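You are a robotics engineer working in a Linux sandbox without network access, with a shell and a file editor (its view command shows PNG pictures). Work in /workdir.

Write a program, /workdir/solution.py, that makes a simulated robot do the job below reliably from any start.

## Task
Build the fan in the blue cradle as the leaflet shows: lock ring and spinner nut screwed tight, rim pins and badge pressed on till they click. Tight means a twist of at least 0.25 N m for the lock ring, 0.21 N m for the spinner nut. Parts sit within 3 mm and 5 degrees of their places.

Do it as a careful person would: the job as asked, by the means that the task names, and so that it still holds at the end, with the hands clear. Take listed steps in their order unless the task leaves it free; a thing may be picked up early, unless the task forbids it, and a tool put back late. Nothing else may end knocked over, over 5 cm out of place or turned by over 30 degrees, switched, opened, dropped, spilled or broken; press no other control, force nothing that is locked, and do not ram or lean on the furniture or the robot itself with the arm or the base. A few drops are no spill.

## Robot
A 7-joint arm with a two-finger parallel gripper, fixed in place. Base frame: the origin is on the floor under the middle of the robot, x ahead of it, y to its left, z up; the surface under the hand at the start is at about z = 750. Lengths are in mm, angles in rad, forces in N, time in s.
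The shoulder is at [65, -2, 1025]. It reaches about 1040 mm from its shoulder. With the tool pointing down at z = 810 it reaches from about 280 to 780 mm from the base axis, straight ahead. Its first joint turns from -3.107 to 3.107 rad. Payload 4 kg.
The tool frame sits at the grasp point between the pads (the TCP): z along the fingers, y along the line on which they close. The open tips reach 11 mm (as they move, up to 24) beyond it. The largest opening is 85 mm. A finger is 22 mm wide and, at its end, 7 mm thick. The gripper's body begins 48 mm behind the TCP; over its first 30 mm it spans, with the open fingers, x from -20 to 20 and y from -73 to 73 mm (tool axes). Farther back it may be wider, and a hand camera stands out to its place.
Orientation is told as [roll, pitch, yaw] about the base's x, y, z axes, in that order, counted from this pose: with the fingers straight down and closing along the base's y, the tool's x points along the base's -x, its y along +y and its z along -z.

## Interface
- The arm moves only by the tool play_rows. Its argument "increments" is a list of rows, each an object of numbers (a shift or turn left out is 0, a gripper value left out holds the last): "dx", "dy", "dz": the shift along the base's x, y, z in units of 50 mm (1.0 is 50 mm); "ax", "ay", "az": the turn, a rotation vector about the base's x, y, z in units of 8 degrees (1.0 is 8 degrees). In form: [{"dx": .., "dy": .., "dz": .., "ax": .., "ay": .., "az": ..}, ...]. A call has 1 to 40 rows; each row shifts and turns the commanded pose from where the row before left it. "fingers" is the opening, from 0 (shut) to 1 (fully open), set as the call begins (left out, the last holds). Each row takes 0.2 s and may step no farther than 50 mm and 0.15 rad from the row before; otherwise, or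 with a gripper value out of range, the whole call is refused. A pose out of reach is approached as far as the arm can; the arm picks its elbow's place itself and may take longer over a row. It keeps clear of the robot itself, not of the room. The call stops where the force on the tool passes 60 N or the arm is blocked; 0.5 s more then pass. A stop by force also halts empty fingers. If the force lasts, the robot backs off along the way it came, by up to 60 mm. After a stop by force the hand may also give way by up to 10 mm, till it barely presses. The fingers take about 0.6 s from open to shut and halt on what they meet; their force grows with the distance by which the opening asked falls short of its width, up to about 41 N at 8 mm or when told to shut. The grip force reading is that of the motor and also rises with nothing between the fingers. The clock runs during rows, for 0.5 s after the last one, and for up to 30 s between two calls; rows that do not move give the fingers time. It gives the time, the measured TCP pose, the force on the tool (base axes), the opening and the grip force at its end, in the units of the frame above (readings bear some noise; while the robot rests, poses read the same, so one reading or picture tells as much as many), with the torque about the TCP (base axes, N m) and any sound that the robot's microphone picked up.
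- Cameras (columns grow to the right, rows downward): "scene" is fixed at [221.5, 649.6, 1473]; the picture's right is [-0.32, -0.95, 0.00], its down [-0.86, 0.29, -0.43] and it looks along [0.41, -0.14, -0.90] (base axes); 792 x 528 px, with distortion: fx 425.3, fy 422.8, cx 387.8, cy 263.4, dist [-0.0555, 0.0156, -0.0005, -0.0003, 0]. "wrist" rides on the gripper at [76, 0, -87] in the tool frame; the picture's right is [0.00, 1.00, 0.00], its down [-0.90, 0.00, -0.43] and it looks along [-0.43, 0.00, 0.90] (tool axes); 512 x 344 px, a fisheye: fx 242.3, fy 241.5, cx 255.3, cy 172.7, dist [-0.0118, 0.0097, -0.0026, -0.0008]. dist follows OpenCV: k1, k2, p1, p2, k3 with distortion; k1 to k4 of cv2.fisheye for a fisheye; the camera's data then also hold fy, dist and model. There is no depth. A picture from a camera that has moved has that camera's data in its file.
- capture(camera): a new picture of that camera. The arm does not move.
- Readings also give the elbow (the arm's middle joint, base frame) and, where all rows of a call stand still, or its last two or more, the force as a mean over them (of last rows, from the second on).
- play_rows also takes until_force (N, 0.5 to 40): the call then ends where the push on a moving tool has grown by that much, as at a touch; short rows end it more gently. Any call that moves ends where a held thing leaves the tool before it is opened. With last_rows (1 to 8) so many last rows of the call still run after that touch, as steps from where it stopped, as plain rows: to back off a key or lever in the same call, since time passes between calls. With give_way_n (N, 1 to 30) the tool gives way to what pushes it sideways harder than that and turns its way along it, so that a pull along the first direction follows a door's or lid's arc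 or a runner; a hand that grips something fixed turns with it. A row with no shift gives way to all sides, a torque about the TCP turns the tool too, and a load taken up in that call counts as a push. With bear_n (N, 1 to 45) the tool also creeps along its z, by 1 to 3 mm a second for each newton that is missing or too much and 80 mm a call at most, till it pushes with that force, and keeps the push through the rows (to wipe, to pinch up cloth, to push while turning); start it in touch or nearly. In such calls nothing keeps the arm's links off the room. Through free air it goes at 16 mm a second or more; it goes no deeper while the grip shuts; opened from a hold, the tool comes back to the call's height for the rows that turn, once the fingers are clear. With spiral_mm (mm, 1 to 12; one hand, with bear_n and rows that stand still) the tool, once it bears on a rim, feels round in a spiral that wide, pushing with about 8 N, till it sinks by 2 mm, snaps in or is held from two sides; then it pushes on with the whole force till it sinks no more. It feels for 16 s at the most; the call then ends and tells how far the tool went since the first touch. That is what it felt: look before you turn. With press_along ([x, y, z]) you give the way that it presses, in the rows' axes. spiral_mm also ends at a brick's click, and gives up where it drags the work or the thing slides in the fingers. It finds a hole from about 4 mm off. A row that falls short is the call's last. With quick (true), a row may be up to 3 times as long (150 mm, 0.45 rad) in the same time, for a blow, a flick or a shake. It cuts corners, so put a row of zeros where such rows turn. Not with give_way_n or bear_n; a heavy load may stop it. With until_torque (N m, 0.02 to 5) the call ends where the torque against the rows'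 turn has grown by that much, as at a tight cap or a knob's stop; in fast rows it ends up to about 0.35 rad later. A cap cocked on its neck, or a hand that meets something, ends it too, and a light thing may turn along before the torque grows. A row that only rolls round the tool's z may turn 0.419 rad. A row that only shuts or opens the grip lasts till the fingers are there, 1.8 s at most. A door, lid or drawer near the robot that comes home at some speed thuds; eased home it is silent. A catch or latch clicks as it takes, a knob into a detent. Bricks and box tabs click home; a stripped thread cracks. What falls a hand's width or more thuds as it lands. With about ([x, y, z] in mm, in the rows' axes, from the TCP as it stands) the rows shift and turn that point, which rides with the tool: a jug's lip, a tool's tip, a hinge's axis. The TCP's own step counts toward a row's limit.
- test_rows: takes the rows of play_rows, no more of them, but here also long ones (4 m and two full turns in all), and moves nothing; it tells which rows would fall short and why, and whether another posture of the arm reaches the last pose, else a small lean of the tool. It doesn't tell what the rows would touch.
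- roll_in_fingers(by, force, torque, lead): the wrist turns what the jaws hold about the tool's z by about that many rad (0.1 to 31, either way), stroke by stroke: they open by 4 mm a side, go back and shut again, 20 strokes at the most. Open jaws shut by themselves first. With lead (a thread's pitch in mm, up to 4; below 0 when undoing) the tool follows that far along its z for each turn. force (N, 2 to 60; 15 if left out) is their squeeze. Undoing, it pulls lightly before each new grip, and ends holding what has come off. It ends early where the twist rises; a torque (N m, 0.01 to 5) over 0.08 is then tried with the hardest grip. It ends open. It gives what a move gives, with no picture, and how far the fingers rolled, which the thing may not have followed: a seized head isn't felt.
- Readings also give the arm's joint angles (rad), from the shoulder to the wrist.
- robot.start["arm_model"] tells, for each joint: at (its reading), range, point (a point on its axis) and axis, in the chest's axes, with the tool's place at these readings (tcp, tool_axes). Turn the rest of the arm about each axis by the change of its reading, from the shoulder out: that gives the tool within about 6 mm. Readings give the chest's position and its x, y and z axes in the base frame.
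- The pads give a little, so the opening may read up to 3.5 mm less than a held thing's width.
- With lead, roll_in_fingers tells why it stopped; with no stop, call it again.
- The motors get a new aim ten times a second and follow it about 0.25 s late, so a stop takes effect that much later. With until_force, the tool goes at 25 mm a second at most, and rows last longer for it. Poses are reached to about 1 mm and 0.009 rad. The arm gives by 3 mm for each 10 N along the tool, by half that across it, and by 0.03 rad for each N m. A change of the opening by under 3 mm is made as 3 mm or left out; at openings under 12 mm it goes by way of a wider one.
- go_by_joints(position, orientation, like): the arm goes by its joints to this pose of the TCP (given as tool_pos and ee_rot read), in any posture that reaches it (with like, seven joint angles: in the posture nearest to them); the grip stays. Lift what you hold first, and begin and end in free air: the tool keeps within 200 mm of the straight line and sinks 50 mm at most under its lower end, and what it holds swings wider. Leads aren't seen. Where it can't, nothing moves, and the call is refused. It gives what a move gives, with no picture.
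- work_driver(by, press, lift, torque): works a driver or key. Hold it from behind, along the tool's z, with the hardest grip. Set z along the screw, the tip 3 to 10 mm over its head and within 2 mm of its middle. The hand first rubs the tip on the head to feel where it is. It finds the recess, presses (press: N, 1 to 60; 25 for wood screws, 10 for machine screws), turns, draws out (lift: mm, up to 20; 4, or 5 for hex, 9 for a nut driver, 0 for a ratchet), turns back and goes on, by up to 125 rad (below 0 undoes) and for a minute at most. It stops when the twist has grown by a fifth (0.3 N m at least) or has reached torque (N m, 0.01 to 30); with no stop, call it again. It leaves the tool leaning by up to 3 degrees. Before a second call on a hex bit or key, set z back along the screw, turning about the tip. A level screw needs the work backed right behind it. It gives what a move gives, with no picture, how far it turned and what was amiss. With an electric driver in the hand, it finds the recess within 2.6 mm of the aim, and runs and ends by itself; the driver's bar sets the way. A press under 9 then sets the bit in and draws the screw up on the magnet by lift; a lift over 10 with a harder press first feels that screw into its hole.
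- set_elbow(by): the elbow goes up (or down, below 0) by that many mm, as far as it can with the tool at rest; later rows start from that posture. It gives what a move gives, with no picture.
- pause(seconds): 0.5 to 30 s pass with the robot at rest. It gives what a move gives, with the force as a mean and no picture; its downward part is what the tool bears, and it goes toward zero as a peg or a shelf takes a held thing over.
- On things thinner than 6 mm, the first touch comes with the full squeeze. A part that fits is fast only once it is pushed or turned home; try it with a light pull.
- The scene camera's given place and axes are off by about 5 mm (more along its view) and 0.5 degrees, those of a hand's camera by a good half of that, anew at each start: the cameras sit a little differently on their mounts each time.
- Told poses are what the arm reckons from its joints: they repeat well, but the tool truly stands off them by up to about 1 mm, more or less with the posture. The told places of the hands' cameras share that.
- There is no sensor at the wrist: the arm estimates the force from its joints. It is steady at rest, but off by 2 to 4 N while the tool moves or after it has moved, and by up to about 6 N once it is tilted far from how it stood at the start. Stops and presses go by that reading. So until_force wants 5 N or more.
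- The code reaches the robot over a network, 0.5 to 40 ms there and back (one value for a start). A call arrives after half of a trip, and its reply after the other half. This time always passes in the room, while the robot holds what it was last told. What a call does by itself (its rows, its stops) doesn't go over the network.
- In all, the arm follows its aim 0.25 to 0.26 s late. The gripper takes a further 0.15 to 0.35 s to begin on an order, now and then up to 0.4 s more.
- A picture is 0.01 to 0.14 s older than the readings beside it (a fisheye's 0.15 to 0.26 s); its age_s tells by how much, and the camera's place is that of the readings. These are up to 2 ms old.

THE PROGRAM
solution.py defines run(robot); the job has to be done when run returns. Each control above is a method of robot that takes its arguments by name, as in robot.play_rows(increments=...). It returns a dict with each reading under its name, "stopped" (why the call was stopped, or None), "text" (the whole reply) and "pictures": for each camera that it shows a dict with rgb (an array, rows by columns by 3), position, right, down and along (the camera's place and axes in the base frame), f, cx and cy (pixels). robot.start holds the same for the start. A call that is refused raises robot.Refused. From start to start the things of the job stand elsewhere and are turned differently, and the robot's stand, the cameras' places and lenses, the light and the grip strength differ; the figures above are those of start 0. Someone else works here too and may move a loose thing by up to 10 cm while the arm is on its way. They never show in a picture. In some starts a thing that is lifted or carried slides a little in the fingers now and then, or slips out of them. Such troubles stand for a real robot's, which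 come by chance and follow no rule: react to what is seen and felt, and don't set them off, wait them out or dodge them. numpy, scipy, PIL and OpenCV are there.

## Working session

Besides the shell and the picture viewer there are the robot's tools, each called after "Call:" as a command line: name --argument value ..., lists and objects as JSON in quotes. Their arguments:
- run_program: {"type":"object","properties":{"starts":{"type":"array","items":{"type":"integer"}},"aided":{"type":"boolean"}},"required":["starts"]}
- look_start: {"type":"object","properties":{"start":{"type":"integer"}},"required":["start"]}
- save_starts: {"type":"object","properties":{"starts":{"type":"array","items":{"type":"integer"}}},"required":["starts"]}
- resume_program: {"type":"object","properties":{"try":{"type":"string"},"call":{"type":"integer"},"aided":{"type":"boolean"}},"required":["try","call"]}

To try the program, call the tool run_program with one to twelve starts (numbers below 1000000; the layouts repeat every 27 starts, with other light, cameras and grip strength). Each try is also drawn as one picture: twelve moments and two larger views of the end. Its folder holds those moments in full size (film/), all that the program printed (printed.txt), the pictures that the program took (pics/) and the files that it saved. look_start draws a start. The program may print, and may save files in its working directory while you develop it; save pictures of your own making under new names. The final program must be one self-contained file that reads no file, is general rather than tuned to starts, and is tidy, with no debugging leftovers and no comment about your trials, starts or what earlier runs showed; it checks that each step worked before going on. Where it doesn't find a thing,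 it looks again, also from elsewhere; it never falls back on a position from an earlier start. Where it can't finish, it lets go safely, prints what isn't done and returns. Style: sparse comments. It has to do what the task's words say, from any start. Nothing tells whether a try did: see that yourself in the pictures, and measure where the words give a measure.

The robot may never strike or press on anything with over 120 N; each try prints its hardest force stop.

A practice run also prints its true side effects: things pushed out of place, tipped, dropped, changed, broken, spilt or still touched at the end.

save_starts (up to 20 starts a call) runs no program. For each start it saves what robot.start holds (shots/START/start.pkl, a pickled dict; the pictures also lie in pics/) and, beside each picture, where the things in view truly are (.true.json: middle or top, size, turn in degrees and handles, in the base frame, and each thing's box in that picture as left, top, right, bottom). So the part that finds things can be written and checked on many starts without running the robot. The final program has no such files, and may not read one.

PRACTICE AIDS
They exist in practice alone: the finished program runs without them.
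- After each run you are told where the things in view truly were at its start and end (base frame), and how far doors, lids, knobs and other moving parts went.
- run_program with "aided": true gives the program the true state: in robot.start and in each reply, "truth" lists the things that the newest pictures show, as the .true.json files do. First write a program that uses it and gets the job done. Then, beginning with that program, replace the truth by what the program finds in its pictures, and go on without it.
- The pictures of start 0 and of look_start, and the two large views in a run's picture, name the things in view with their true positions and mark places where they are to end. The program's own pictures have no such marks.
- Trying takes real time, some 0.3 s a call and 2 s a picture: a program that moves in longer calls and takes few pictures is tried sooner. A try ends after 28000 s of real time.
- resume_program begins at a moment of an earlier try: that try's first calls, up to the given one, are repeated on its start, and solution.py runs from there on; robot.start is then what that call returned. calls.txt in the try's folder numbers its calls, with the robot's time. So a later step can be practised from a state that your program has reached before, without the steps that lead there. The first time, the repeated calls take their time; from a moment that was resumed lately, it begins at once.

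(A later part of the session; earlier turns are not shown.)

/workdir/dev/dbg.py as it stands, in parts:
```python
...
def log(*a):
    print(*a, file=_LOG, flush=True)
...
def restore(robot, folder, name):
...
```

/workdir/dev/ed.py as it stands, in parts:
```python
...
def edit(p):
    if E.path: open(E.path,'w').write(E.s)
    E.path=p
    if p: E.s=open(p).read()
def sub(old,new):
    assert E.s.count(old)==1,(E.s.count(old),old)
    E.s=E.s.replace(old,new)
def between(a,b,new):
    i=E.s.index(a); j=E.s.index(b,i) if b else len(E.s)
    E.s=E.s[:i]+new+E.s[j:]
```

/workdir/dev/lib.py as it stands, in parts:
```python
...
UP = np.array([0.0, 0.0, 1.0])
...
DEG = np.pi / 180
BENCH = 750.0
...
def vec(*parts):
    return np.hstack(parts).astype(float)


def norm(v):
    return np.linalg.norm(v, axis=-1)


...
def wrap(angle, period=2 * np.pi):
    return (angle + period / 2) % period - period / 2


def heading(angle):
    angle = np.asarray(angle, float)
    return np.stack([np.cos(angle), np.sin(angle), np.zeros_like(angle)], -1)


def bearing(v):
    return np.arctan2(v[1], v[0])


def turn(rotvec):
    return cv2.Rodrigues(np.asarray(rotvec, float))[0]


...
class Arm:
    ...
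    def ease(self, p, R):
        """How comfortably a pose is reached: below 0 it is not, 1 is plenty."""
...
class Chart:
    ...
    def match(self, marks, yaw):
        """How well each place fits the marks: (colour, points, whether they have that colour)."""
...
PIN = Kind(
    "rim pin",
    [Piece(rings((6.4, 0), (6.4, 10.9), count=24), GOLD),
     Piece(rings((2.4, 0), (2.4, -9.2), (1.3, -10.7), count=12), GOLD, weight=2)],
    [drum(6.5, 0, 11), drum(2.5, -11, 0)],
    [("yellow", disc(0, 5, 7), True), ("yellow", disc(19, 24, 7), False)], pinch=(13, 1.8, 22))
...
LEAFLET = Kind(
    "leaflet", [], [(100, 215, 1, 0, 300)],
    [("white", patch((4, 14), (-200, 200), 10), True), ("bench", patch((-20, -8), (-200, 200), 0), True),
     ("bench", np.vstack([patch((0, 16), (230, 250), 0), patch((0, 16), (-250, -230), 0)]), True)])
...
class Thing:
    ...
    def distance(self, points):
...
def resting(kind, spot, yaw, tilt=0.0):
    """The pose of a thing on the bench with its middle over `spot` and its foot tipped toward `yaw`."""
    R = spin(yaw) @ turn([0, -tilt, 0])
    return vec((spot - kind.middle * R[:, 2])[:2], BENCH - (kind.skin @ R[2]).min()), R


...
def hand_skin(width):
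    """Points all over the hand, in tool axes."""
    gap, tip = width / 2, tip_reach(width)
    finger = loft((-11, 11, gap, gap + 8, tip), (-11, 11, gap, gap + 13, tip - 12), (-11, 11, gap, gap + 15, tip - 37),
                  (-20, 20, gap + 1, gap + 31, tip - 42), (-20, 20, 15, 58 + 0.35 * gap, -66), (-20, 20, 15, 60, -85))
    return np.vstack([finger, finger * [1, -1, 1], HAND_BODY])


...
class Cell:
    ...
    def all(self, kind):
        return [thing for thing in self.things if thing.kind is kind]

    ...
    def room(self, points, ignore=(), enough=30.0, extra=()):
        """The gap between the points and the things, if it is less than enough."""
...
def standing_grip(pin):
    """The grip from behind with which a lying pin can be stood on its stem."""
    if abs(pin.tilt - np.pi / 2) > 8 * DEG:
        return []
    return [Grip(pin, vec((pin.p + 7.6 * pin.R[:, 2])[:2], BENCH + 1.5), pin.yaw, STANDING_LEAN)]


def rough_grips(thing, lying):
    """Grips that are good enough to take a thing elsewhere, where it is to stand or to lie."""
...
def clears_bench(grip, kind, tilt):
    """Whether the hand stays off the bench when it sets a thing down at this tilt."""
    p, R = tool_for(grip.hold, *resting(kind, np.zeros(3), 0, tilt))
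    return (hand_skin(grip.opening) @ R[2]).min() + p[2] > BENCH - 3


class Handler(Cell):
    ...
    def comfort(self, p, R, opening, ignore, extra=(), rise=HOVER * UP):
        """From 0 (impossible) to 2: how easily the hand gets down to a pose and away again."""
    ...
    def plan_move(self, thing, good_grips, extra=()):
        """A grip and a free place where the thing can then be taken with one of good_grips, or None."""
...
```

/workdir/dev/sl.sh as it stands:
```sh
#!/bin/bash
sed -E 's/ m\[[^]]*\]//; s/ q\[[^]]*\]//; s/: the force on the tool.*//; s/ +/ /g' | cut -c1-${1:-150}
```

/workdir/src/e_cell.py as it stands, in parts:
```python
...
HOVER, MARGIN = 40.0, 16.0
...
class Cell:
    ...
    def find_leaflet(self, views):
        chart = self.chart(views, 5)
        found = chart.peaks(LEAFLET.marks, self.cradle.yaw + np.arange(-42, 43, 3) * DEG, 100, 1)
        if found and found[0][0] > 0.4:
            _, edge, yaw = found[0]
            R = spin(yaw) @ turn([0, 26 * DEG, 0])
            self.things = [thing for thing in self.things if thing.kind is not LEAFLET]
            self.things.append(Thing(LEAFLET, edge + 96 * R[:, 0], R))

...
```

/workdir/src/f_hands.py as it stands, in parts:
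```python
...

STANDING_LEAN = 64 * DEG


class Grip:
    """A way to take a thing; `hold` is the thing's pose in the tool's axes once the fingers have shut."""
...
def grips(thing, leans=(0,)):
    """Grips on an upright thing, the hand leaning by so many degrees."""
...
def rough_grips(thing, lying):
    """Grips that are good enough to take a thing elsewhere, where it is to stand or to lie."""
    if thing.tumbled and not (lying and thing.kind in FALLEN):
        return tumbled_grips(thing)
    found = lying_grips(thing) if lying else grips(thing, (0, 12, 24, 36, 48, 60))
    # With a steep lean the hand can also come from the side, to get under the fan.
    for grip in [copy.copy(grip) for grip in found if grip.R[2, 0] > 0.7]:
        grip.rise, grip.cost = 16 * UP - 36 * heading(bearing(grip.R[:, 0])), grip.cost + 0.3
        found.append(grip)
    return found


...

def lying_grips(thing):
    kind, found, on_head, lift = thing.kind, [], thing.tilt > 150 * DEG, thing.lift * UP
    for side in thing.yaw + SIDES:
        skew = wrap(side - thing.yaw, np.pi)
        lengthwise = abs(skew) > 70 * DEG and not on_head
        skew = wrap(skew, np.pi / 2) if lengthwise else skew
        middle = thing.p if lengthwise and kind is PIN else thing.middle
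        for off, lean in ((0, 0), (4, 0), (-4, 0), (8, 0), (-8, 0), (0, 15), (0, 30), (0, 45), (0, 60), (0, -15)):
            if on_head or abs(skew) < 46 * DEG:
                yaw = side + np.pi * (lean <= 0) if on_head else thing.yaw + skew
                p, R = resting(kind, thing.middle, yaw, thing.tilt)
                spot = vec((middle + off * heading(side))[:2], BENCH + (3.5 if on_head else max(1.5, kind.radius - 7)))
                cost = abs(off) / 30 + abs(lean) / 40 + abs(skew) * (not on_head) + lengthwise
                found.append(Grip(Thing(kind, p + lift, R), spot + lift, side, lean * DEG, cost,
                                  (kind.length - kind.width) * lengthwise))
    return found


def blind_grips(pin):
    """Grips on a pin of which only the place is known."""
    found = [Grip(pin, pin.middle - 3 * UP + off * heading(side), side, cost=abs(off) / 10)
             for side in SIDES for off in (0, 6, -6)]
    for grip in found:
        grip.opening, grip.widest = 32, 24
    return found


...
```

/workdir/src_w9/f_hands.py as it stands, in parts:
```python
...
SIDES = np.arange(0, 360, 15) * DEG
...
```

View /tmp/c.png

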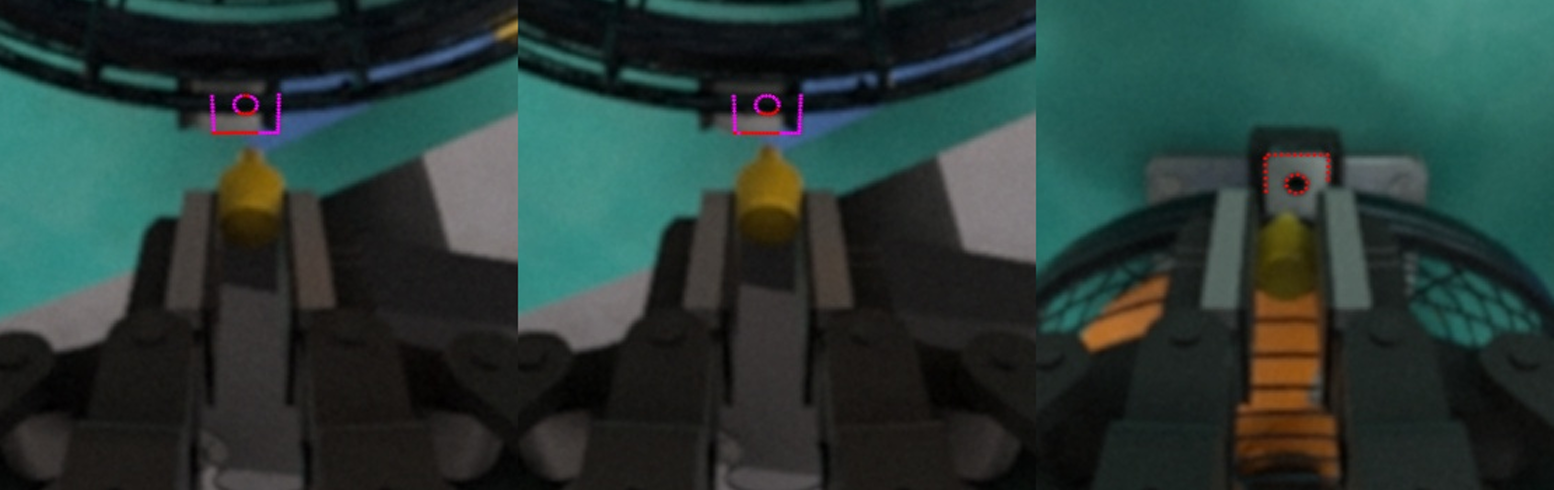

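```bash
cd /workdir && cat dev/tum.py; cat > dev/ck.py <<'E'
import sys,glob,os,time
os.chdir('/tmp')
exec(''.join(open(f).read() for f in sorted(glob.glob('/workdir/src/*.py'))))
exec(open('/workdir/dev/dbg.py').read())
class _R:
    start={}; Refused=RuntimeError
def load(folder,name):
    job=restore(_R(),folder,name); job.arm.missed=[]; return job
E
cat > /tmp/t1.py <<'E'
exec(open('/workdir/dev/ck.py').read())
for folder,xy,yaw,tilt in (('071_start112',(207.1,-56),-47,90),('071_start116',(-140.6,21.5),-237,180)):
    job=load(folder,'fit_pin5'); c=job.cradle
    pin=[p for p in job.all(PIN) if p.p[2]<800][0]
    if tilt==180: pin.p,pin.R=resting(PIN,c.p+c.R@vec(xy,0),yaw*DEG,tilt*DEG); pin.loose=True
    print(folder,(pin.p-c.p)@c.R,[((t.p-c.p)@c.R,t.yaw/DEG-c.yaw/DEG) for t in job.all(LEAFLET)])
    rows=[]
    for g in rough_grips(pin,True):
        pts=hand_skin(g.opening)@g.R.T+g.p
        gaps={t.kind.name:min(t.distance(pts+s*g.rise).min() for s in (0,.5,1)) for t in job.things if t is not pin}
        w=min(gaps,key=gaps.get); e=min(job.arm.ease(g.p,g.R),job.arm.ease(g.p+g.rise,g.R))
        rows.append((min(gaps[w],e*40),round(wrap(bearing(g.R[:,0])-c.yaw)/DEG),round(np.arcsin(g.R[2,0])/DEG),w,round(gaps[w],1),round(e,2),round(pts[:,2].min()-750,1),g.width,clears_bench(g,PIN,min(pin.tilt,125*DEG))))
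    for r in sorted(rows,reverse=True)[:12]: print('  ',*r[1:])
    print(job.plan_move(pin,standing_grip))
E
OMP_NUM_THREADS=1 python /tmp/t1.py; tail -22 runs/071_start116/log.txt | head -8 | dev/sl.sh
```

```text
import sys,os,glob,pickle,time; os.chdir('/tmp')
exec(open('/workdir/dev/lib.py').read()); exec(open('/workdir/dev/dbg.py').read())
class Rb: start={}; Refused=Exception
def load(f):
    root,seen,raw,truth=pickle.load(open(f,'rb'))
    objs={i:object.__new__(globals()[c]) for i,(c,_) in seen.items()}
    def un(o):
        if isinstance(o,tuple) and o and isinstance(o[0],str):
            if o[0]=='@kind': return _KINDS[o[1]]
            if o[0]=='@obj': return objs[o[1]]
            return None
        if isinstance(o,list): return [un(v) for v in o]
        if isinstance(o,dict): return {k:un(v) for k,v in o.items()}
        return o
    for i,(c,d) in seen.items(): objs[i].__dict__.update(un(d))
    job,thing=un(root); views=[]
    for r in raw:
        v=object.__new__(View); v.__dict__.update(r); v.rgb=v.rgb.astype(np.float32); views.append(v)
    return job,thing,views,truth
def crops(views,c,half=30,s=4):
    out=[]
    for v in views:
        x,y=v.project(c); im=cv2.getRectSubPix(np.clip(v.rgb[...,::-1],0,255).astype(np.uint8),(2*half,2*half),(float(np.clip(x,0,511)),float(np.clip(y,0,343))))
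        out.append(cv2.resize(im,None,fx=s,fy=s,interpolation=cv2.INTER_CUBIC))
    return np.hstack(out)
071_start112 [207.11 -55.95   6.5 ] [(array([ 301.17, -130.48,  -42.08]), np.float64(2.999999999999993))]
   163 0 leaflet -7.4 -0.23 2.1 22.0 True
   -167 0 leaflet -4.0 -0.23 2.1 22.0 True
   -2 30 leaflet -11.6 1.0 2.0 22.0 True
   -2 15 leaflet -12.1 1.0 2.1 22.0 True
   58 60 leaflet -12.4 0.88 1.6 13.0 True
   58 60 leaflet -12.4 0.88 1.6 13.0 True
   163 0 leaflet -10.8 -0.32 2.1 22.0 True
   -167 0 leaflet -7.5 -0.32 2.1 22.0 True
   -62 60 leaflet -13.2 0.91 1.6 13.0 True
   -62 60 leaflet -13.2 0.91 1.6 13.0 True
   13 15 leaflet -13.6 1.0 2.1 22.0 True
   -167 -15 leaflet -13.6 0.18 2.1 22.0 True
None
071_start116 [-140.6   21.5   11. ] [(array([ 281.28, -100.  ,  -42.08]), np.float64(0.0))]
   -177 -15 front guard -0.7 -0.04 3.7 13.0 True
   -162 -15 rear guard -3.8 0.21 3.7 13.0 True
   153 -15 rack -2.7 -0.1 3.7 13.0 True
   -147 -15 rear guard -4.7 0.57 3.7 13.0 True
   48 30 rack -5.2 0.19 3.7 13.0 True
   33 15 front guard -5.6 0.57 3.7 13.0 True
   138 -15 rack -6.2 0.06 3.7 13.0 True
   123 -15 rack -6.5 0.37 3.7 13.0 True
   -57 15 rack -6.5 0.37 3.7 13.0 True
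   93 60 rack -6.6 0.01 3.6 13.0 True
   78 60 rack -6.6 -0.15 3.6 13.0 True
   78 60 rack -6.6 -0.15 3.6 13.0 True
None
recover() -> None [0.0s]
plan(rim pin@[-140.6 21.5 11. ]y-237t180 ()) -> None [0.0s]
plan_move(rim pin@[-140.6 21.5 11. ]y-237t180 ()) -> None [0.3s]
rack_pin(rim pin@[-140.6 21.5 11. ]y-237t180) TROUBLE the rim pin cannot be reached
recover() -> None [0.0s]
fit_pin() TROUBLE no pin is at hand
recover() -> None [0.0s]
 #976 play4 {'until_force': 10} t1719.5 p[369.1, 92.2, 990.7] f[-2.1, -1.1, -3.0] w85.2 g0.0 
```

```bash
cd /workdir && cat > dev/lands.py <<'E'
import re,glob,numpy as np
out=[]
for f in sorted(glob.glob('/workdir/runs/0[4-9]*/log.txt')):
    for l in open(f):
        m=re.match(r"search\(rim pin 1 rim pin@\[([^\]]*)\]y(-?\d+)t(\d+)\) -> \(rim pin@\[([^\]]*)\]y(-?\d+)t(\d+)",l)
        if m:
            a=np.array(m[1].split(),float); b=np.array(m[4].split(),float)
            if a[2]>35: out.append((int(a[2]),f[14:25],a[:2].astype(int),int(m[3]),b[:2].astype(int),int(m[6]),int(np.linalg.norm((a-b)[:2]))))
seen=set()
for o in sorted(out,key=lambda o:o[0]):
    k=(o[0],*o[2],*o[4])
    if k not in seen and o[3]<10: seen.add(k); print(*o)
E
python dev/lands.py | tail -50
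```

```text
42 056_start65 [-170  -50] 0 [321 614] 90 827
42 060_start50 [-201  -74] 3 [-208  -43] 90 31
42 071_start11 [-169  -17] 0 [-217    8] 90 53
43 062_start63 [-170   85] 0 [-181   88] 115 11
56 059_start50 [-170  -17] 0 [ 10 -14] 116 180
65 067_start83 [-166   15] 1 [-126  -11] 180 48
119 052_start46 [-98  57] 0 [-132   81] 180 40
119 056_start50 [-98 -55] 0 [13 37] 90 146
119 056_start58 [-97  58] 0 [-92  60] 90 4
171 060_start50 [ 0 42] 0 [ 24 147] 180 107
173 071_start11 [-148   22] 4 [-140   21] 180 8
207 052_start42 [17 -3] 0 [-175 -215] 90 286
207 071_start11 [-10 -17] 0 [207 -56] 90 220
```

```bash
cd /workdir && cat > dev/t_reach.py <<'E'
exec(open('/workdir/dev/ck.py').read())
job=load(sys.argv[1],'fit_pin3'); c=job.cradle
pin=[p for p in job.all(PIN) if p.p[2]<800][0]; pin.loose=True
rng=np.random.default_rng(1); tot=ok=0; t0=time.time()
def can(pin):
    gs=standing_grip(pin)+rough_grips(pin,True)
    if 'cramped_grips' in globals(): gs=itertools.chain(gs,(g for _ in (0,) for g in cramped_grips(pin)))
    return any(job.comfort(g.p,g.R,g.opening,[pin],(),g.rise) and clears_bench(g,PIN,min(pin.tilt,125*DEG)) for g in gs)
for x in range(230,-240,-15):
    row=''
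    for y in range(150,-160,-20):
        n=m=0
        for yaw,tilt in ((0,90),(45,90),(90,90),(135,90),(0,180)):
            pin.p,pin.R=resting(PIN,c.p+c.R@vec(x+rng.uniform(-7,7),y+rng.uniform(-9,9),0),c.yaw+(yaw+180*rng.integers(2)+rng.uniform(-20,20))*DEG,tilt*DEG)
            if job.room(PIN.skin@pin.R.T+pin.p,[pin]+job.all(LEAFLET))<0 or job.room(PIN.skin@pin.R.T+pin.p,[pin])<-6: continue
            m+=1; n+=bool(can(pin))
        row+=' #' if not m else ' .' if n==m else ' %d'%(m-n); tot+=m; ok+=n
    print('%4d'%x,row)
print(ok/tot,time.time()-t0)
E
OMP_NUM_THREADS=1 python dev/t_reach.py 071_start112 > /tmp/a.txt & OMP_NUM_THREADS=1 python dev/t_reach.py 071_start116 > /tmp/b.txt; wait; paste /tmp/a.txt /tmp/b.txt
```

```text
 230  . . 1 4 # # # # # # # # # # # #	 230  . 3 # # # # # # # # # # # # # #
 215  . . 1 1 # # # # # 1 # 1 2 1 # 1	 215  . 4 # # # # # # # # # # # # # #
 200  . . . 1 2 1 5 3 5 3 4 4 4 4 1 3	 200  . . # # # # # # # # # # # # 1 1
 185  . . . . . 3 2 4 1 2 . . . . . .	 185  . . 3 3 5 4 5 5 5 4 5 5 3 1 2 3
 170  . . . . . . . 1 . . . . . . . .	 170  . . . . 1 3 3 4 5 2 . . . . . .
 155  . . . . . . 3 2 2 1 . . . . . .	 155  . . . . . . 1 1 3 2 . . . . . .
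 140  . . . . . 1 2 3 3 . . . . . . .	 140  . . . . . . . 1 4 3 2 . . . . .
 125  . . . . . . 3 4 4 2 . . . . . .	 125  . . . . . . . 1 3 3 1 . . . . .
 110  . . . . . . 3 5 5 2 2 . . . . .	 110  . . . . . . . 2 2 4 2 . . . . .
  95  . . . . . 2 4 5 5 3 . . . . . .	  95  . . . . . . 1 2 5 5 1 . . . . .
  80  . . . . . 5 5 5 4 4 4 1 . . . .	  80  . . . . . 3 2 5 4 5 4 1 . . . .
  65  . . . . 2 3 2 1 1 2 3 3 . . . .	  65  . . . . . 3 2 1 1 2 3 3 . . . .
  50  . . . . . # # # # # # . . . . .	  50  . . . . . # # # # # # . . . . .
  35  . . . . . # # # # # # 1 . . . .	  35  . . . . . # # # # # # 1 . . . .
  20  . . . . . # # # # # # . . . . .	  20  . . . . . # # # # # # . . . . .
   5  . . . . 1 # # # # # # . . . . .	   5  . . . . 1 # # # # # # . . . . .
 -10  . . . . 1 # # # # # # # . . . .	 -10  . . . . 1 # # # # # # # . . . .
 -25  . . . . 1 # # # # # # 1 . . . .	 -25  . . . . 1 # # # # # # 1 . . . .
 -40  . . . . . # # # # # # . . . . .	 -40  . . . . . # # # # # # . . . . .
 -55  . . . . . # # # # # # . . . . .	 -55  . . . . 1 # # # # # # . . . . .
 -70  . . . . . 3 5 3 3 4 2 . . . . .	 -70  . . . . 3 3 5 3 3 4 2 . . . . .
 -85  . . . . . 1 1 4 5 4 1 . . . . .	 -85  . . . . . 4 5 5 5 1 1 . . . . .
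-100  . . . . . . . 2 5 1 . . . . . .	-100  . . . . . 3 5 5 4 . . . . . . .
-115  . . . . . . . 3 5 2 . . . . . .	-115  . . . . . 2 5 5 4 . . . . . . .
-130  . . . . . 1 4 5 5 5 . . . . . .	-130  . . . 1 1 4 5 5 4 5 1 . 1 . . .
-145  . . . . 3 . 3 3 4 2 1 2 2 . . .	-145  . . . 2 3 2 3 4 4 1 1 3 1 . . .
-160  . . . # # # # # # # # # # . . .	-160  . . . # # # # # # # # # # . . .
-175  . . . # # # # # # # # # # . . .	-175  . . . # # # # # # # # # # . . .
-190  . . . . . . . . # 3 1 1 # . . .	-190  . . . . . . . . # . . . # . . .
-205  . . . . . . . . . . . . . . . .	-205  . . . . . . . . . . . . . . . .
-220  . . . . . . . . . . . . . . . .	-220  . . . . . . . . . . . . . . . .
-235  . . . . . . . . . . . . . . . .	-235  . . . . . . . . . . . . . . . .
0.8547052740434333 270.8787727355957	0.8366684694429422 264.99094343185425
```

```bash
cd /workdir && PYTHONPATH=dev python - <<'E'
from ed import *
edit('src/f_hands.py')
between("def lying_grips(thing):", "def blind_grips(pin):", '''def lying_grips(thing, stances):
    """Grips across or along a fallen thing; a stance is an offset along the pads and a lean in degrees."""
    kind, found, on_head, lift = thing.kind, [], thing.tilt > 150 * DEG, thing.lift * UP
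    for side in thing.yaw + SIDES:
        skew = wrap(side - thing.yaw, np.pi)
        lengthwise = abs(skew) > 70 * DEG and not on_head
        skew = wrap(skew, np.pi / 2) if lengthwise else skew
        middle = thing.p if lengthwise and kind is PIN else thing.middle
        for off, lean in stances if on_head or abs(skew) < 46 * DEG else ():
            yaw = side + np.pi * (lean <= 0) if on_head else thing.yaw + skew
            p, R = resting(kind, thing.middle, yaw, thing.tilt)
            spot = vec((middle + off * heading(side))[:2], BENCH + (3.5 if on_head else max(1.5, kind.radius - 7)))
            cost = abs(off) / 30 + abs(lean) / 40 + abs(skew) * (not on_head) + lengthwise
            found.append(Grip(Thing(kind, p + lift, R), spot + lift, side, lean * DEG, cost,
                              (kind.length - kind.width) * lengthwise))
    return found


def cramped_grips(thing):
    """A wide choice of grips for tight corners: the hand may be canted and comes in along its fingers."""
    found = []
    for cant in (0, 12, -12):
        stances = [(off, lean) for off in (0, 7, -7) for lean in range(-44, 65, 9) if abs(lean) < 30 or off * lean <= 0]
        for grip in lying_grips(thing, stances):
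            p, R = grip.p + grip.R @ grip.hold[0], grip.R @ grip.hold[1]
            swing = turn(cant * DEG * heading(bearing(grip.R[:, 0])))
            grip.p, grip.R = thing.middle + swing @ (grip.p - thing.middle) + abs(cant) / 5 * UP, swing @ grip.R
            grip.hold = (p - grip.p) @ grip.R, grip.R.T @ R
            grip.opening, grip.rise, grip.cost = grip.opening - 3, -HOVER * grip.R[:, 2], grip.cost / 2 + abs(cant) / 30
            found.append(grip)
    return found


''')
sub("""    found = lying_grips(thing) if lying else grips(thing, (0, 12, 24, 36, 48, 60))
""","""    found = lying_grips(thing, STANCES) if lying else grips(thing, (0, 12, 24, 36, 48, 60))
""")
sub("""STANDING_LEAN = 64 * DEG
""","""STANDING_LEAN = 64 * DEG
STANCES = (0, 0), (4, 0), (-4, 0), (8, 0), (-8, 0), (0, 15), (0, 30), (0, 45), (0, 60), (0, -15)
""")
edit('src/e_cell.py')
sub("edge + 96 * R[:, 0]","edge + 101 * R[:, 0]")
edit(None)
E
grep -n "def blind_grips" src/f_hands.py; sed -i 's/for y in range(150,-160,-20)/for y in range(90,-100,-20)/; s/for x in range(230,-240,-15)/for x in [*range(215,60,-15),*range(-70,-200,-15)]/' dev/t_reach.py
OMP_NUM_THREADS=1 timeout 570 python -u dev/t_reach.py 071_start112 > /tmp/a.txt & OMP_NUM_THREADS=1 timeout 570 python -u dev/t_reach.py 071_start116 > /tmp/b.txt; wait; paste /tmp/a.txt /tmp/b.txt
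```

```text
100:def blind_grips(pin):
 215  . # # # # # # # 1 #	 215  # # # # # # # # # #
 200  . 1 3 3 4 2 4 3 2 .	 200  # # 1 1 # # # # 1 #
 185  . . . . 1 . . . . .	 185  2 2 3 4 4 5 3 1 1 1
 170  . . . . . . . . . .	 170  . . . . . . 1 . . .
 155  . . . . . . . . . .	 155  . . . . . . . . . .
 140  . . . . . . . . . .	 140  . . . . . . . . . .
 125  . . . 1 . . . . . .	 125  . . . . . . 1 . . .
 110  . . . . 5 2 . . . .	 110  . . . . . 1 . 1 . .
  95  . . . 2 5 5 1 . . .	  95  . . . . . . 2 . . .
  80  . . 3 5 5 4 4 3 . .	  80  . . 1 . 3 4 5 3 . .
  65  . . # 1 2 3 2 1 . .	  65  . . # 1 2 3 2 1 . .
 -70  . . . 1 5 1 1 1 . .	 -70  . . 1 3 5 1 . . . .
 -85  . . . . 1 3 1 . . .	 -85  . . . 5 5 2 . . . .
-100  . . . . . 1 . . . .	-100  . . . . 2 . . . . .
-115  . . . . . . . . . .	-115  . . . . . . . . . .
-130  . . . . . . . . . .	-130  . . . . . . . . . .
-145  . . . . 2 1 1 . 2 .	-145  . . 1 3 1 . . . 1 .
-160  # # # # # # # # # #	-160  # # # # # # # # # #
-175  # # # # # # # # # #	-175  # # # # # # # # # #
-190  . . . . 1 . # . # #	-190  . . . . . . # . # #
0.8659517426273459 483.61270546913147	0.8701298701298701 486.05345368385315
```

```bash
cd /workdir && for s in 114 120; do awk '/STEP fit_rear_guard/{f=1} f' runs/071_start$s/log.txt | awk '/check_hold/{g=1} g' | grep -v "fit rear guard.*q0.[0-6]" | sed -E 's/ q\[[^]]*\]//; s/: the force on the tool.*//; s/ +/ /g' | cut -c1-150 | head -22; echo; done
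```

```text
 check_hold rear guard -> True changed 9.5 
 HOLD rear guard truth-believed (tool) [-0.1 -0.3 -0.4] tilt 3 vs 3 
 #298 play1 t479.9 p[442.6, 297.7, 959.4] f[1.2, -1.9, -1.9] m[0.2, 0.1, -0.15] w6.3 g37.2 
 #299 play8 {'until_force': 8} t482.8 p[443.2, 297.6, 899.4] f[0.6, -1.9, -3.7] m[0.3, 0.06, 0.01] w6.3 g37.0 
 #300 play1 t483.5 p[443.3, 297.9, 898.0] f[1.1, -1.3, -3.6] m[0.23, 0.13, -0.02] w6.3 g37.1 
 #301 play20 {'until_force': 6.0} t488.0 p[443.4, 297.4, 875.5] f[-0.2, -4.8, -1.5] m[0.46, -0.29, -0.17] w5.9 g37.2 
lower([ 1.1 -1.2 70. ] 19.00) -> True [0.0s]
put_on(rear guard [-0.76 0.29 1.33 2.38 3.43 4.48] 0.00) -> rear guard@[-94.7 297.4 0. ]y13t0 [0.4s]
 #302 play1 {'fingers': 0.08} t489.3 p[443.2, 297.9, 874.5] f[0.89, -2.84, -1.77] m[0.28, 0.19, -0.04] w8.5 g24.5 
 #303 play1 {'fingers': 0.31} t490.4 p[443.2, 297.9, 874.5] f[1.98, -1.72, -0.93] m[0.19, 0.2, -0.08] w25.9 g0.1 
 #304 play5 t491.9 p[443.1, 298.4, 944.4] f[0.1, -4.5, -1.8] m[0.6, -0.06, -0.22] w25.9 g0.2 
 #305 play1 {'fingers': 1.0} t493.2 p[443.1, 298.4, 944.2] f[0.11, -4.57, -1.85] m[0.6, -0.06, -0.22] w85.1 g0.0 
 #306 play6 t495.1 p[392.4, 395.4, 984.9] f[0.6, -2.0, -0.5] m[0.32, 0.04, 0.03] w85.1 g0.1 
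 #307 set_ {'by': 200} t495.9 p[392.4, 395.7, 984.6] f[0.5, -1.7, -0.9] m[0.28, 0.02, 0.01] w85.1 g0.0 out of reach, approached as far as the arm can:
 #310 play17 t500.9 p[414.4, 378.0, 985.3] f[0.7, -1.7, -2.4] m[0.48, 0.06, -0.03] w85.1 g0.2 
 fit rear guard at [-1.8 0.2 72.9] d[-3.48 1.64 4.52] r[ 2.4 -4.33 2.42] q0.70 -> s41
 fit rear guard at [-1.8 0.2 73. ] d[-3.51 1.66 4.65] r[ 2.53 -4.59 -1.4 ] q0.71 -> s42
inspect(rear guard@[ 1.7 -1.4 68.4]y-44t0) -> 0.71 [1.1s]
sits(rear guard@[ 1.7 -1.4 68.4]y-44t0) -> False [1.1s]
 #313 play2 t503.8 p[413.1, 377.5, 984.8] f[0.5, -2.6, -2.3] m[0.52, 0.09, -0.1] w85.1 g0.1 
 #316 play17 t508.8 p[393.9, 395.1, 984.9] f[-0.1, -3.1, -0.4] m[0.55, -0.01, 0.11] w85.1 g0.0 
 #317 set_ {'by': 200} t509.6 p[393.7, 395.3, 985.3] f[-0.1, -3.1, -0.4] m[0.5, -0.02, 0.12] w85.1 g0.1 out of reach, approached as far as the arm can

 check_hold rear guard -> True changed 8.9 
 HOLD rear guard truth-believed (tool) [ 0.7 0.3 -0.4] tilt 4 vs 4 
 #274 play1 t436.9 p[368.5, 297.6, 958.2] f[0.3, 0.9, -1.7] m[-0.1, -0.13, 0.21] w6.8 g44.4 
 #275 play8 {'until_force': 8} t439.8 p[368.2, 297.3, 898.6] f[0.4, 1.4, -1.6] m[-0.22, -0.05, 0.15] w6.4 g44.2 
 #276 play1 t440.6 p[368.4, 297.3, 896.9] f[0.3, 1.5, -1.4] m[-0.28, 0.0, 0.19] w6.4 g44.3 
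 #277 play20 {'until_force': 6.0} t445.1 p[368.0, 297.0, 873.6] f[0.7, 0.0, 1.9] m[-0.12, -0.06, 0.31] w6.4 g44.7 
lower([ 0.3 0.6 70. ] 19.00) -> True [0.0s]
put_on(rear guard [-0.77 0.28 1.32 2.37 3.42 4.47] 0.00) -> rear guard@[-102.4 275.4 0. ]y12t0 [0.4s]
 #278 play1 {'fingers': 0.09} t446.4 p[367.8, 297.3, 872.7] f[0.31, 0.29, 1.93] m[-0.02, -0.07, 0.32] w7.9 g0.4 
 #279 play1 {'fingers': 0.31} t447.5 p[367.8, 297.3, 872.7] f[0.1, 1.15, 1.11] m[-0.13, -0.03, 0.3] w26.0 g0.1 
 #280 play5 t449.0 p[367.9, 297.8, 944.0] f[0.2, 0.8, 0.1] m[-0.11, -0.02, 0.01] w26.0 g0.1 
 #281 play1 {'fingers': 1.0} t450.6 p[367.3, 297.2, 943.0] f[0.42, 1.26, -0.08] m[-0.08, 0.26, 0.12] w85.1 g0.1 
 #282 play5 t452.1 p[320.1, 395.3, 985.1] f[-1.6, 1.3, -0.6] m[-0.1, -0.33, 0.08] w85.1 g0.0 
 #285 play16 t457.0 p[342.3, 379.5, 984.7] f[-1.0, 1.5, -0.8] m[-0.28, -0.15, 0.09] w85.1 g0.1 
 fit rear guard at [ 0.4 2.7 71.7] d[0.23 1.94 3.61] r[-5.45 -1.17 3.54] q0.75 -> s39
 fit rear guard at [ 0.4 2.7 71.7] d[0.22 1.95 3.63] r[-5.48 -1.36 -0.42] q0.74 -> s40
 fit rear guard at [ 0.5 2.7 71.7] d[0.27 2.03 3.62] r[-5.85 -1.08 -4.17] q0.73 -> s41
inspect(rear guard@[ 0.2 0.7 68.1]y16t0) -> 0.75 [1.1s]
sits(rear guard@[ 0.2 0.7 68.1]y16t0) -> False [1.1s]
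 #288 play1 t459.8 p[342.3, 379.5, 984.8] f[-0.9, 1.1, -1.0] m[-0.34, -0.1, 0.14] w85.1 g0.1 
 #291 play16 t464.7 p[320.5, 394.2, 985.2] f[-0.8, 1.0, 0.7] m[-0.12, -0.24, 0.11] w85.1 g0.0 
 fit rear guard at [ 0.4 2.4 71.8] d[-0.02 -0.27 0.08] r[-0.03 0.01 -0.02] q0.74 -> s54
```

```bash
cd /workdir && awk '/STEP fit_motor/{f=1} f' runs/071_start119/log.txt | sed -E 's/ q\[[^]]*\]//; s/: the force on the tool.*//; s/ +/ /g' | cut -c1-150 | grep -v "play1 t" | head -28; grep -E "^(search\(rim|seek|rack_pin)" runs/071_start119/log.txt | dev/sl.sh 250 | head -12;  ls runs/071_start119/*motor*
```

```text
>> STEP fit_motor t 400.4
plan(motor@[ 138.3 -104.9 0. ]y6t0 (([ 0. 0. 10.]) ([ 0. 0. 10.]))) -> (grip(side 120 lean 0 cost 0.0) ([ 0. 0. 10.])) [0.1s]
 #240 play1 {'fingers': 0.59} t401.7 p[314.8, 250.2, 832.8] f[1.4, -0.6, 0.79] m[0.03, 0.1, -0.06] w50.3 g0.0 
 #241 play11 t404.6 p[582.7, 420.1, 880.9] f[0.0, -0.2, 3.0] m[0.11, -0.09, -0.14] w50.3 g0.1 
 #242 set_ {'by': 200} t405.9 p[581.5, 419.7, 878.6] f[-0.4, -0.5, -1.5] m[0.17, -0.15, -0.09] w50.3 g0.2 out of reach, approached as far as the arm c
 seen motor@[ 137.2 -105.3 0. ]y4t0 q0.65 moved [-0.5 -1.06]
plan(motor@[ 137.2 -105.3 0. ]y4t0 (([ 0. 0. 10.]) ([ 0. 0. 10.]))) -> (grip(side 120 lean 0 cost 0.0) ([ 0. 0. 10.])) [0.1s]
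 #246 play8 {'until_force': 7} t410.0 p[581.6, 419.1, 836.8] f[-1.5, 0.0, 0.1] m[0.1, -0.22, 0.07] w50.3 g0.0 
 #247 play1 {'fingers': 0.0} t411.7 p[581.8, 419.1, 837.6] f[0.47, -0.86, -0.11] m[0.36, 0.08, 0.02] w27.4 g50.6 
 #248 play3 t413.0 p[581.8, 419.3, 877.1] f[-0.2, 1.5, -3.6] m[-0.17, -0.05, -0.15] w27.4 g50.9 
 #249 play8 t415.1 p[410.5, 395.8, 891.4] f[-0.9, 1.0, -2.8] m[-0.02, -0.07, -0.11] w27.4 g51.3 
 fit motor at [-0.3 -0.6 52.9] d[ 0.03 0.35 -0.88] r[ 0.17 -0.06 0.94] q0.59 -> s32
 check_hold motor -> True changed 0.4 
 HOLD motor truth-believed (tool) [ 0.4 0.5 -0.5] tilt 0 vs 0 
 #253 play33 {'until_force': 8} t419.5 p[410.1, 396.1, 869.5] f[0.5, -0.3, -1.3] m[0.13, 0.03, -0.15] w27.4 g50.3 stopped in row 10
 #254 play2 t420.4 p[410.2, 396.1, 877.4] f[0.4, 1.7, -4.5] m[-0.18, 0.04, -0.09] w27.4 g51.0 
 #256 play33 {'until_force': 8} t424.0 p[410.1, 395.1, 870.7] f[1.0, 1.0, -2.4] m[-0.17, 0.18, -0.14] w27.4 g51.2 stopped in row 12
 #259 play33 {'until_force': 8} t428.1 p[409.9, 396.5, 869.0] f[-0.9, -0.3, -4.1] m[-0.07, -0.26, -0.02] w27.4 g51.2 stopped in row 10
 #260 play2 t429.1 p[410.3, 397.3, 878.7] f[0.4, 1.0, -4.2] m[-0.14, -0.04, -0.05] w27.4 g50.2 
 #262 play33 {'until_force': 8} t432.2 p[409.9, 396.0, 871.8] f[0.1, -0.8, -1.9] m[0.05, 0.04, -0.14] w27.4 g50.4 stopped in row 9
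 #264 play2 t433.9 p[410.4, 396.8, 877.4] f[-0.5, 1.1, -4.0] m[-0.02, -0.2, -0.02] w27.4 g50.6 
 #265 play33 {'until_force': 8} t436.4 p[410.0, 396.0, 870.1] f[1.1, -1.0, -3.5] m[0.13, 0.09, 0.05] w27.4 g51.0 stopped in row 10
 #268 play33 {'until_force': 8} t440.3 p[410.0, 396.6, 870.3] f[-0.2, -1.1, -2.4] m[0.0, 0.04, -0.16] w27.4 g50.9 stopped in row 9
 #271 play33 {'until_force': 8} t444.1 p[410.7, 397.2, 870.7] f[0.1, -0.5, -3.5] m[-0.04, 0.01, -0.11] w27.4 g50.4 stopped in row 9
 #274 play33 {'until_force': 8} t447.9 p[409.8, 396.1, 870.4] f[0.7, -1.9, -1.3] m[0.2, -0.02, -0.04] w27.4 g50.4 stopped in row 9
 #277 play33 {'until_force': 8} t452.2 p[410.1, 395.1, 870.0] f[-1.0, 0.9, -0.8] m[-0.21, -0.26, -0.21] w27.4 g51.2 stopped in row 11
 #280 play33 {'until_force': 8} t456.1 p[410.4, 396.2, 870.2] f[-0.8, 0.6, -1.9] m[-0.13, -0.05, -0.18] w27.4 g50.8 stopped in row 9
 #283 play33 {'until_force': 8} t459.9 p[412.2, 397.8, 871.8] f[1.0, -0.3, -2.5] m[-0.07, 0.09, -0.11] w27.4 g50.9 stopped in row 8
search(rim pin 6) -> (rim pin@[ -86.9 -149.8 6.5]y43t90 rim pin@[-59.6 67.8 10.1]y39t112 rim pin@[-123.4 143.5 6.5]y17t90 rim pin@[160.6 27.5 6.5]y-174t90 rim pin@[-215.6 -108.2 6.5]y-155t90 rim pin@[ 94.1 -25.3 6.5]y-57t90) [4.1s]
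rack_pin(rim pin@[ -86.9 -149.8 6.5]y43t90) -> None [2.9s]
rack_pin(rim pin@[-215.6 -108.2 6.5]y-155t90) -> None [1.8s]
rack_pin(rim pin@[-59.6 67.8 10.1]y39t112) -> None [2.5s]
rack_pin(rim pin@[ 94.1 -25.3 6.5]y-57t90) -> None [2.3s]
rack_pin(rim pin@[-123.4 143.5 6.5]y17t90) -> None [2.3s]
rack_pin(rim pin@[160.6 27.5 6.5]y-174t90) -> None [1.3s]
seek(motor@[ 137.4 -105.2 0. ]y5t0) -> None [0.4s]
seek(shaft collar@[-85.6 -82.1 0. ]y0t0) -> None [0.1s]
runs/071_start119/ck_fit_motor.pkl
runs/071_start119/s31_motor.jpg
runs/071_start119/s32_fit_motor.jpg
runs/071_start119/s33_motor.jpg
runs/071_start119/s34_fit_motor.jpg
runs/071_start119/s35_fit_motor.jpg
```

```bash
cd /workdir && awk '/STEP fit_motor/{f=1} f' runs/071_start119/log.txt | grep -E "motor" | dev/sl.sh 150 | head -22 | tail -16;  python -c "
import cv2,numpy as np
ims=[cv2.imread(f'runs/071_start119/{n}.jpg')[180:600,300:730] for n in ('s31_motor','s32_fit_motor','s33_motor')]
cv2.imwrite('/tmp/c.png',cv2.resize(np.hstack(ims),None,fx=1.2,fy=1.2,interpolation=cv2.INTER_CUBIC))"
```

```text
 HOLD motor truth-believed (tool) [ 0.4 0.5 -0.5] tilt 0 vs 0 
fit_motor() TROUBLE the motor did not go into the cradle
search(motor 1 motor@[ 137.4 -105.2 0. ]y5t0) -> (motor@[ 137.4 -104.4 0. ]y6t0) [0.3s]
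seek(motor@[ 137.4 -105.2 0. ]y5t0) -> None [0.4s]
>> STEP fit_motor t 513.3
plan(motor@[ 137.4 -104.4 0. ]y6t0 (([ 0. 0. 10.]) ([ 0. 0. 10.]))) -> (grip(side 60 lean 0 cost 0.0) ([ 0. 0. 10.])) [0.1s]
 seen motor@[ 137.6 -104.5 0. ]y7t0 q0.61 moved [0.16 0.05]
plan(motor@[ 137.6 -104.5 0. ]y7t0 (([ 0. 0. 10.]) ([ 0. 0. 10.]))) -> (grip(side 60 lean 0 cost 0.0) ([ 0. 0. 10.])) [0.1s]
 fit motor at [-0.9 -0.7 53.6] d[ 0.06 -0.23 -1.17] r[-0.08 -0.13 0.79] q0.49 -> s34
 check_hold motor -> True changed 0.7 
 HOLD motor truth-believed (tool) [-0.1 0.3 0.1] tilt 0 vs 0 
 fit motor at [1.9 2.1 9.2] d[ 1.91 2.05 -0.75] r[ 2.07 -1.92 -0.19] q0.74 -> s35
inspect(motor@[-0. 0.1 9.9]y-45t0) -> 0.74 [0.1s]
sits(motor@[-0. 0.1 9.9]y-45t0) -> True [0.1s]
confirm(motor@[-0. 0.1 9.9]y-45t0) -> None [0.1s]
fit_motor() -> None [0.4s]
```

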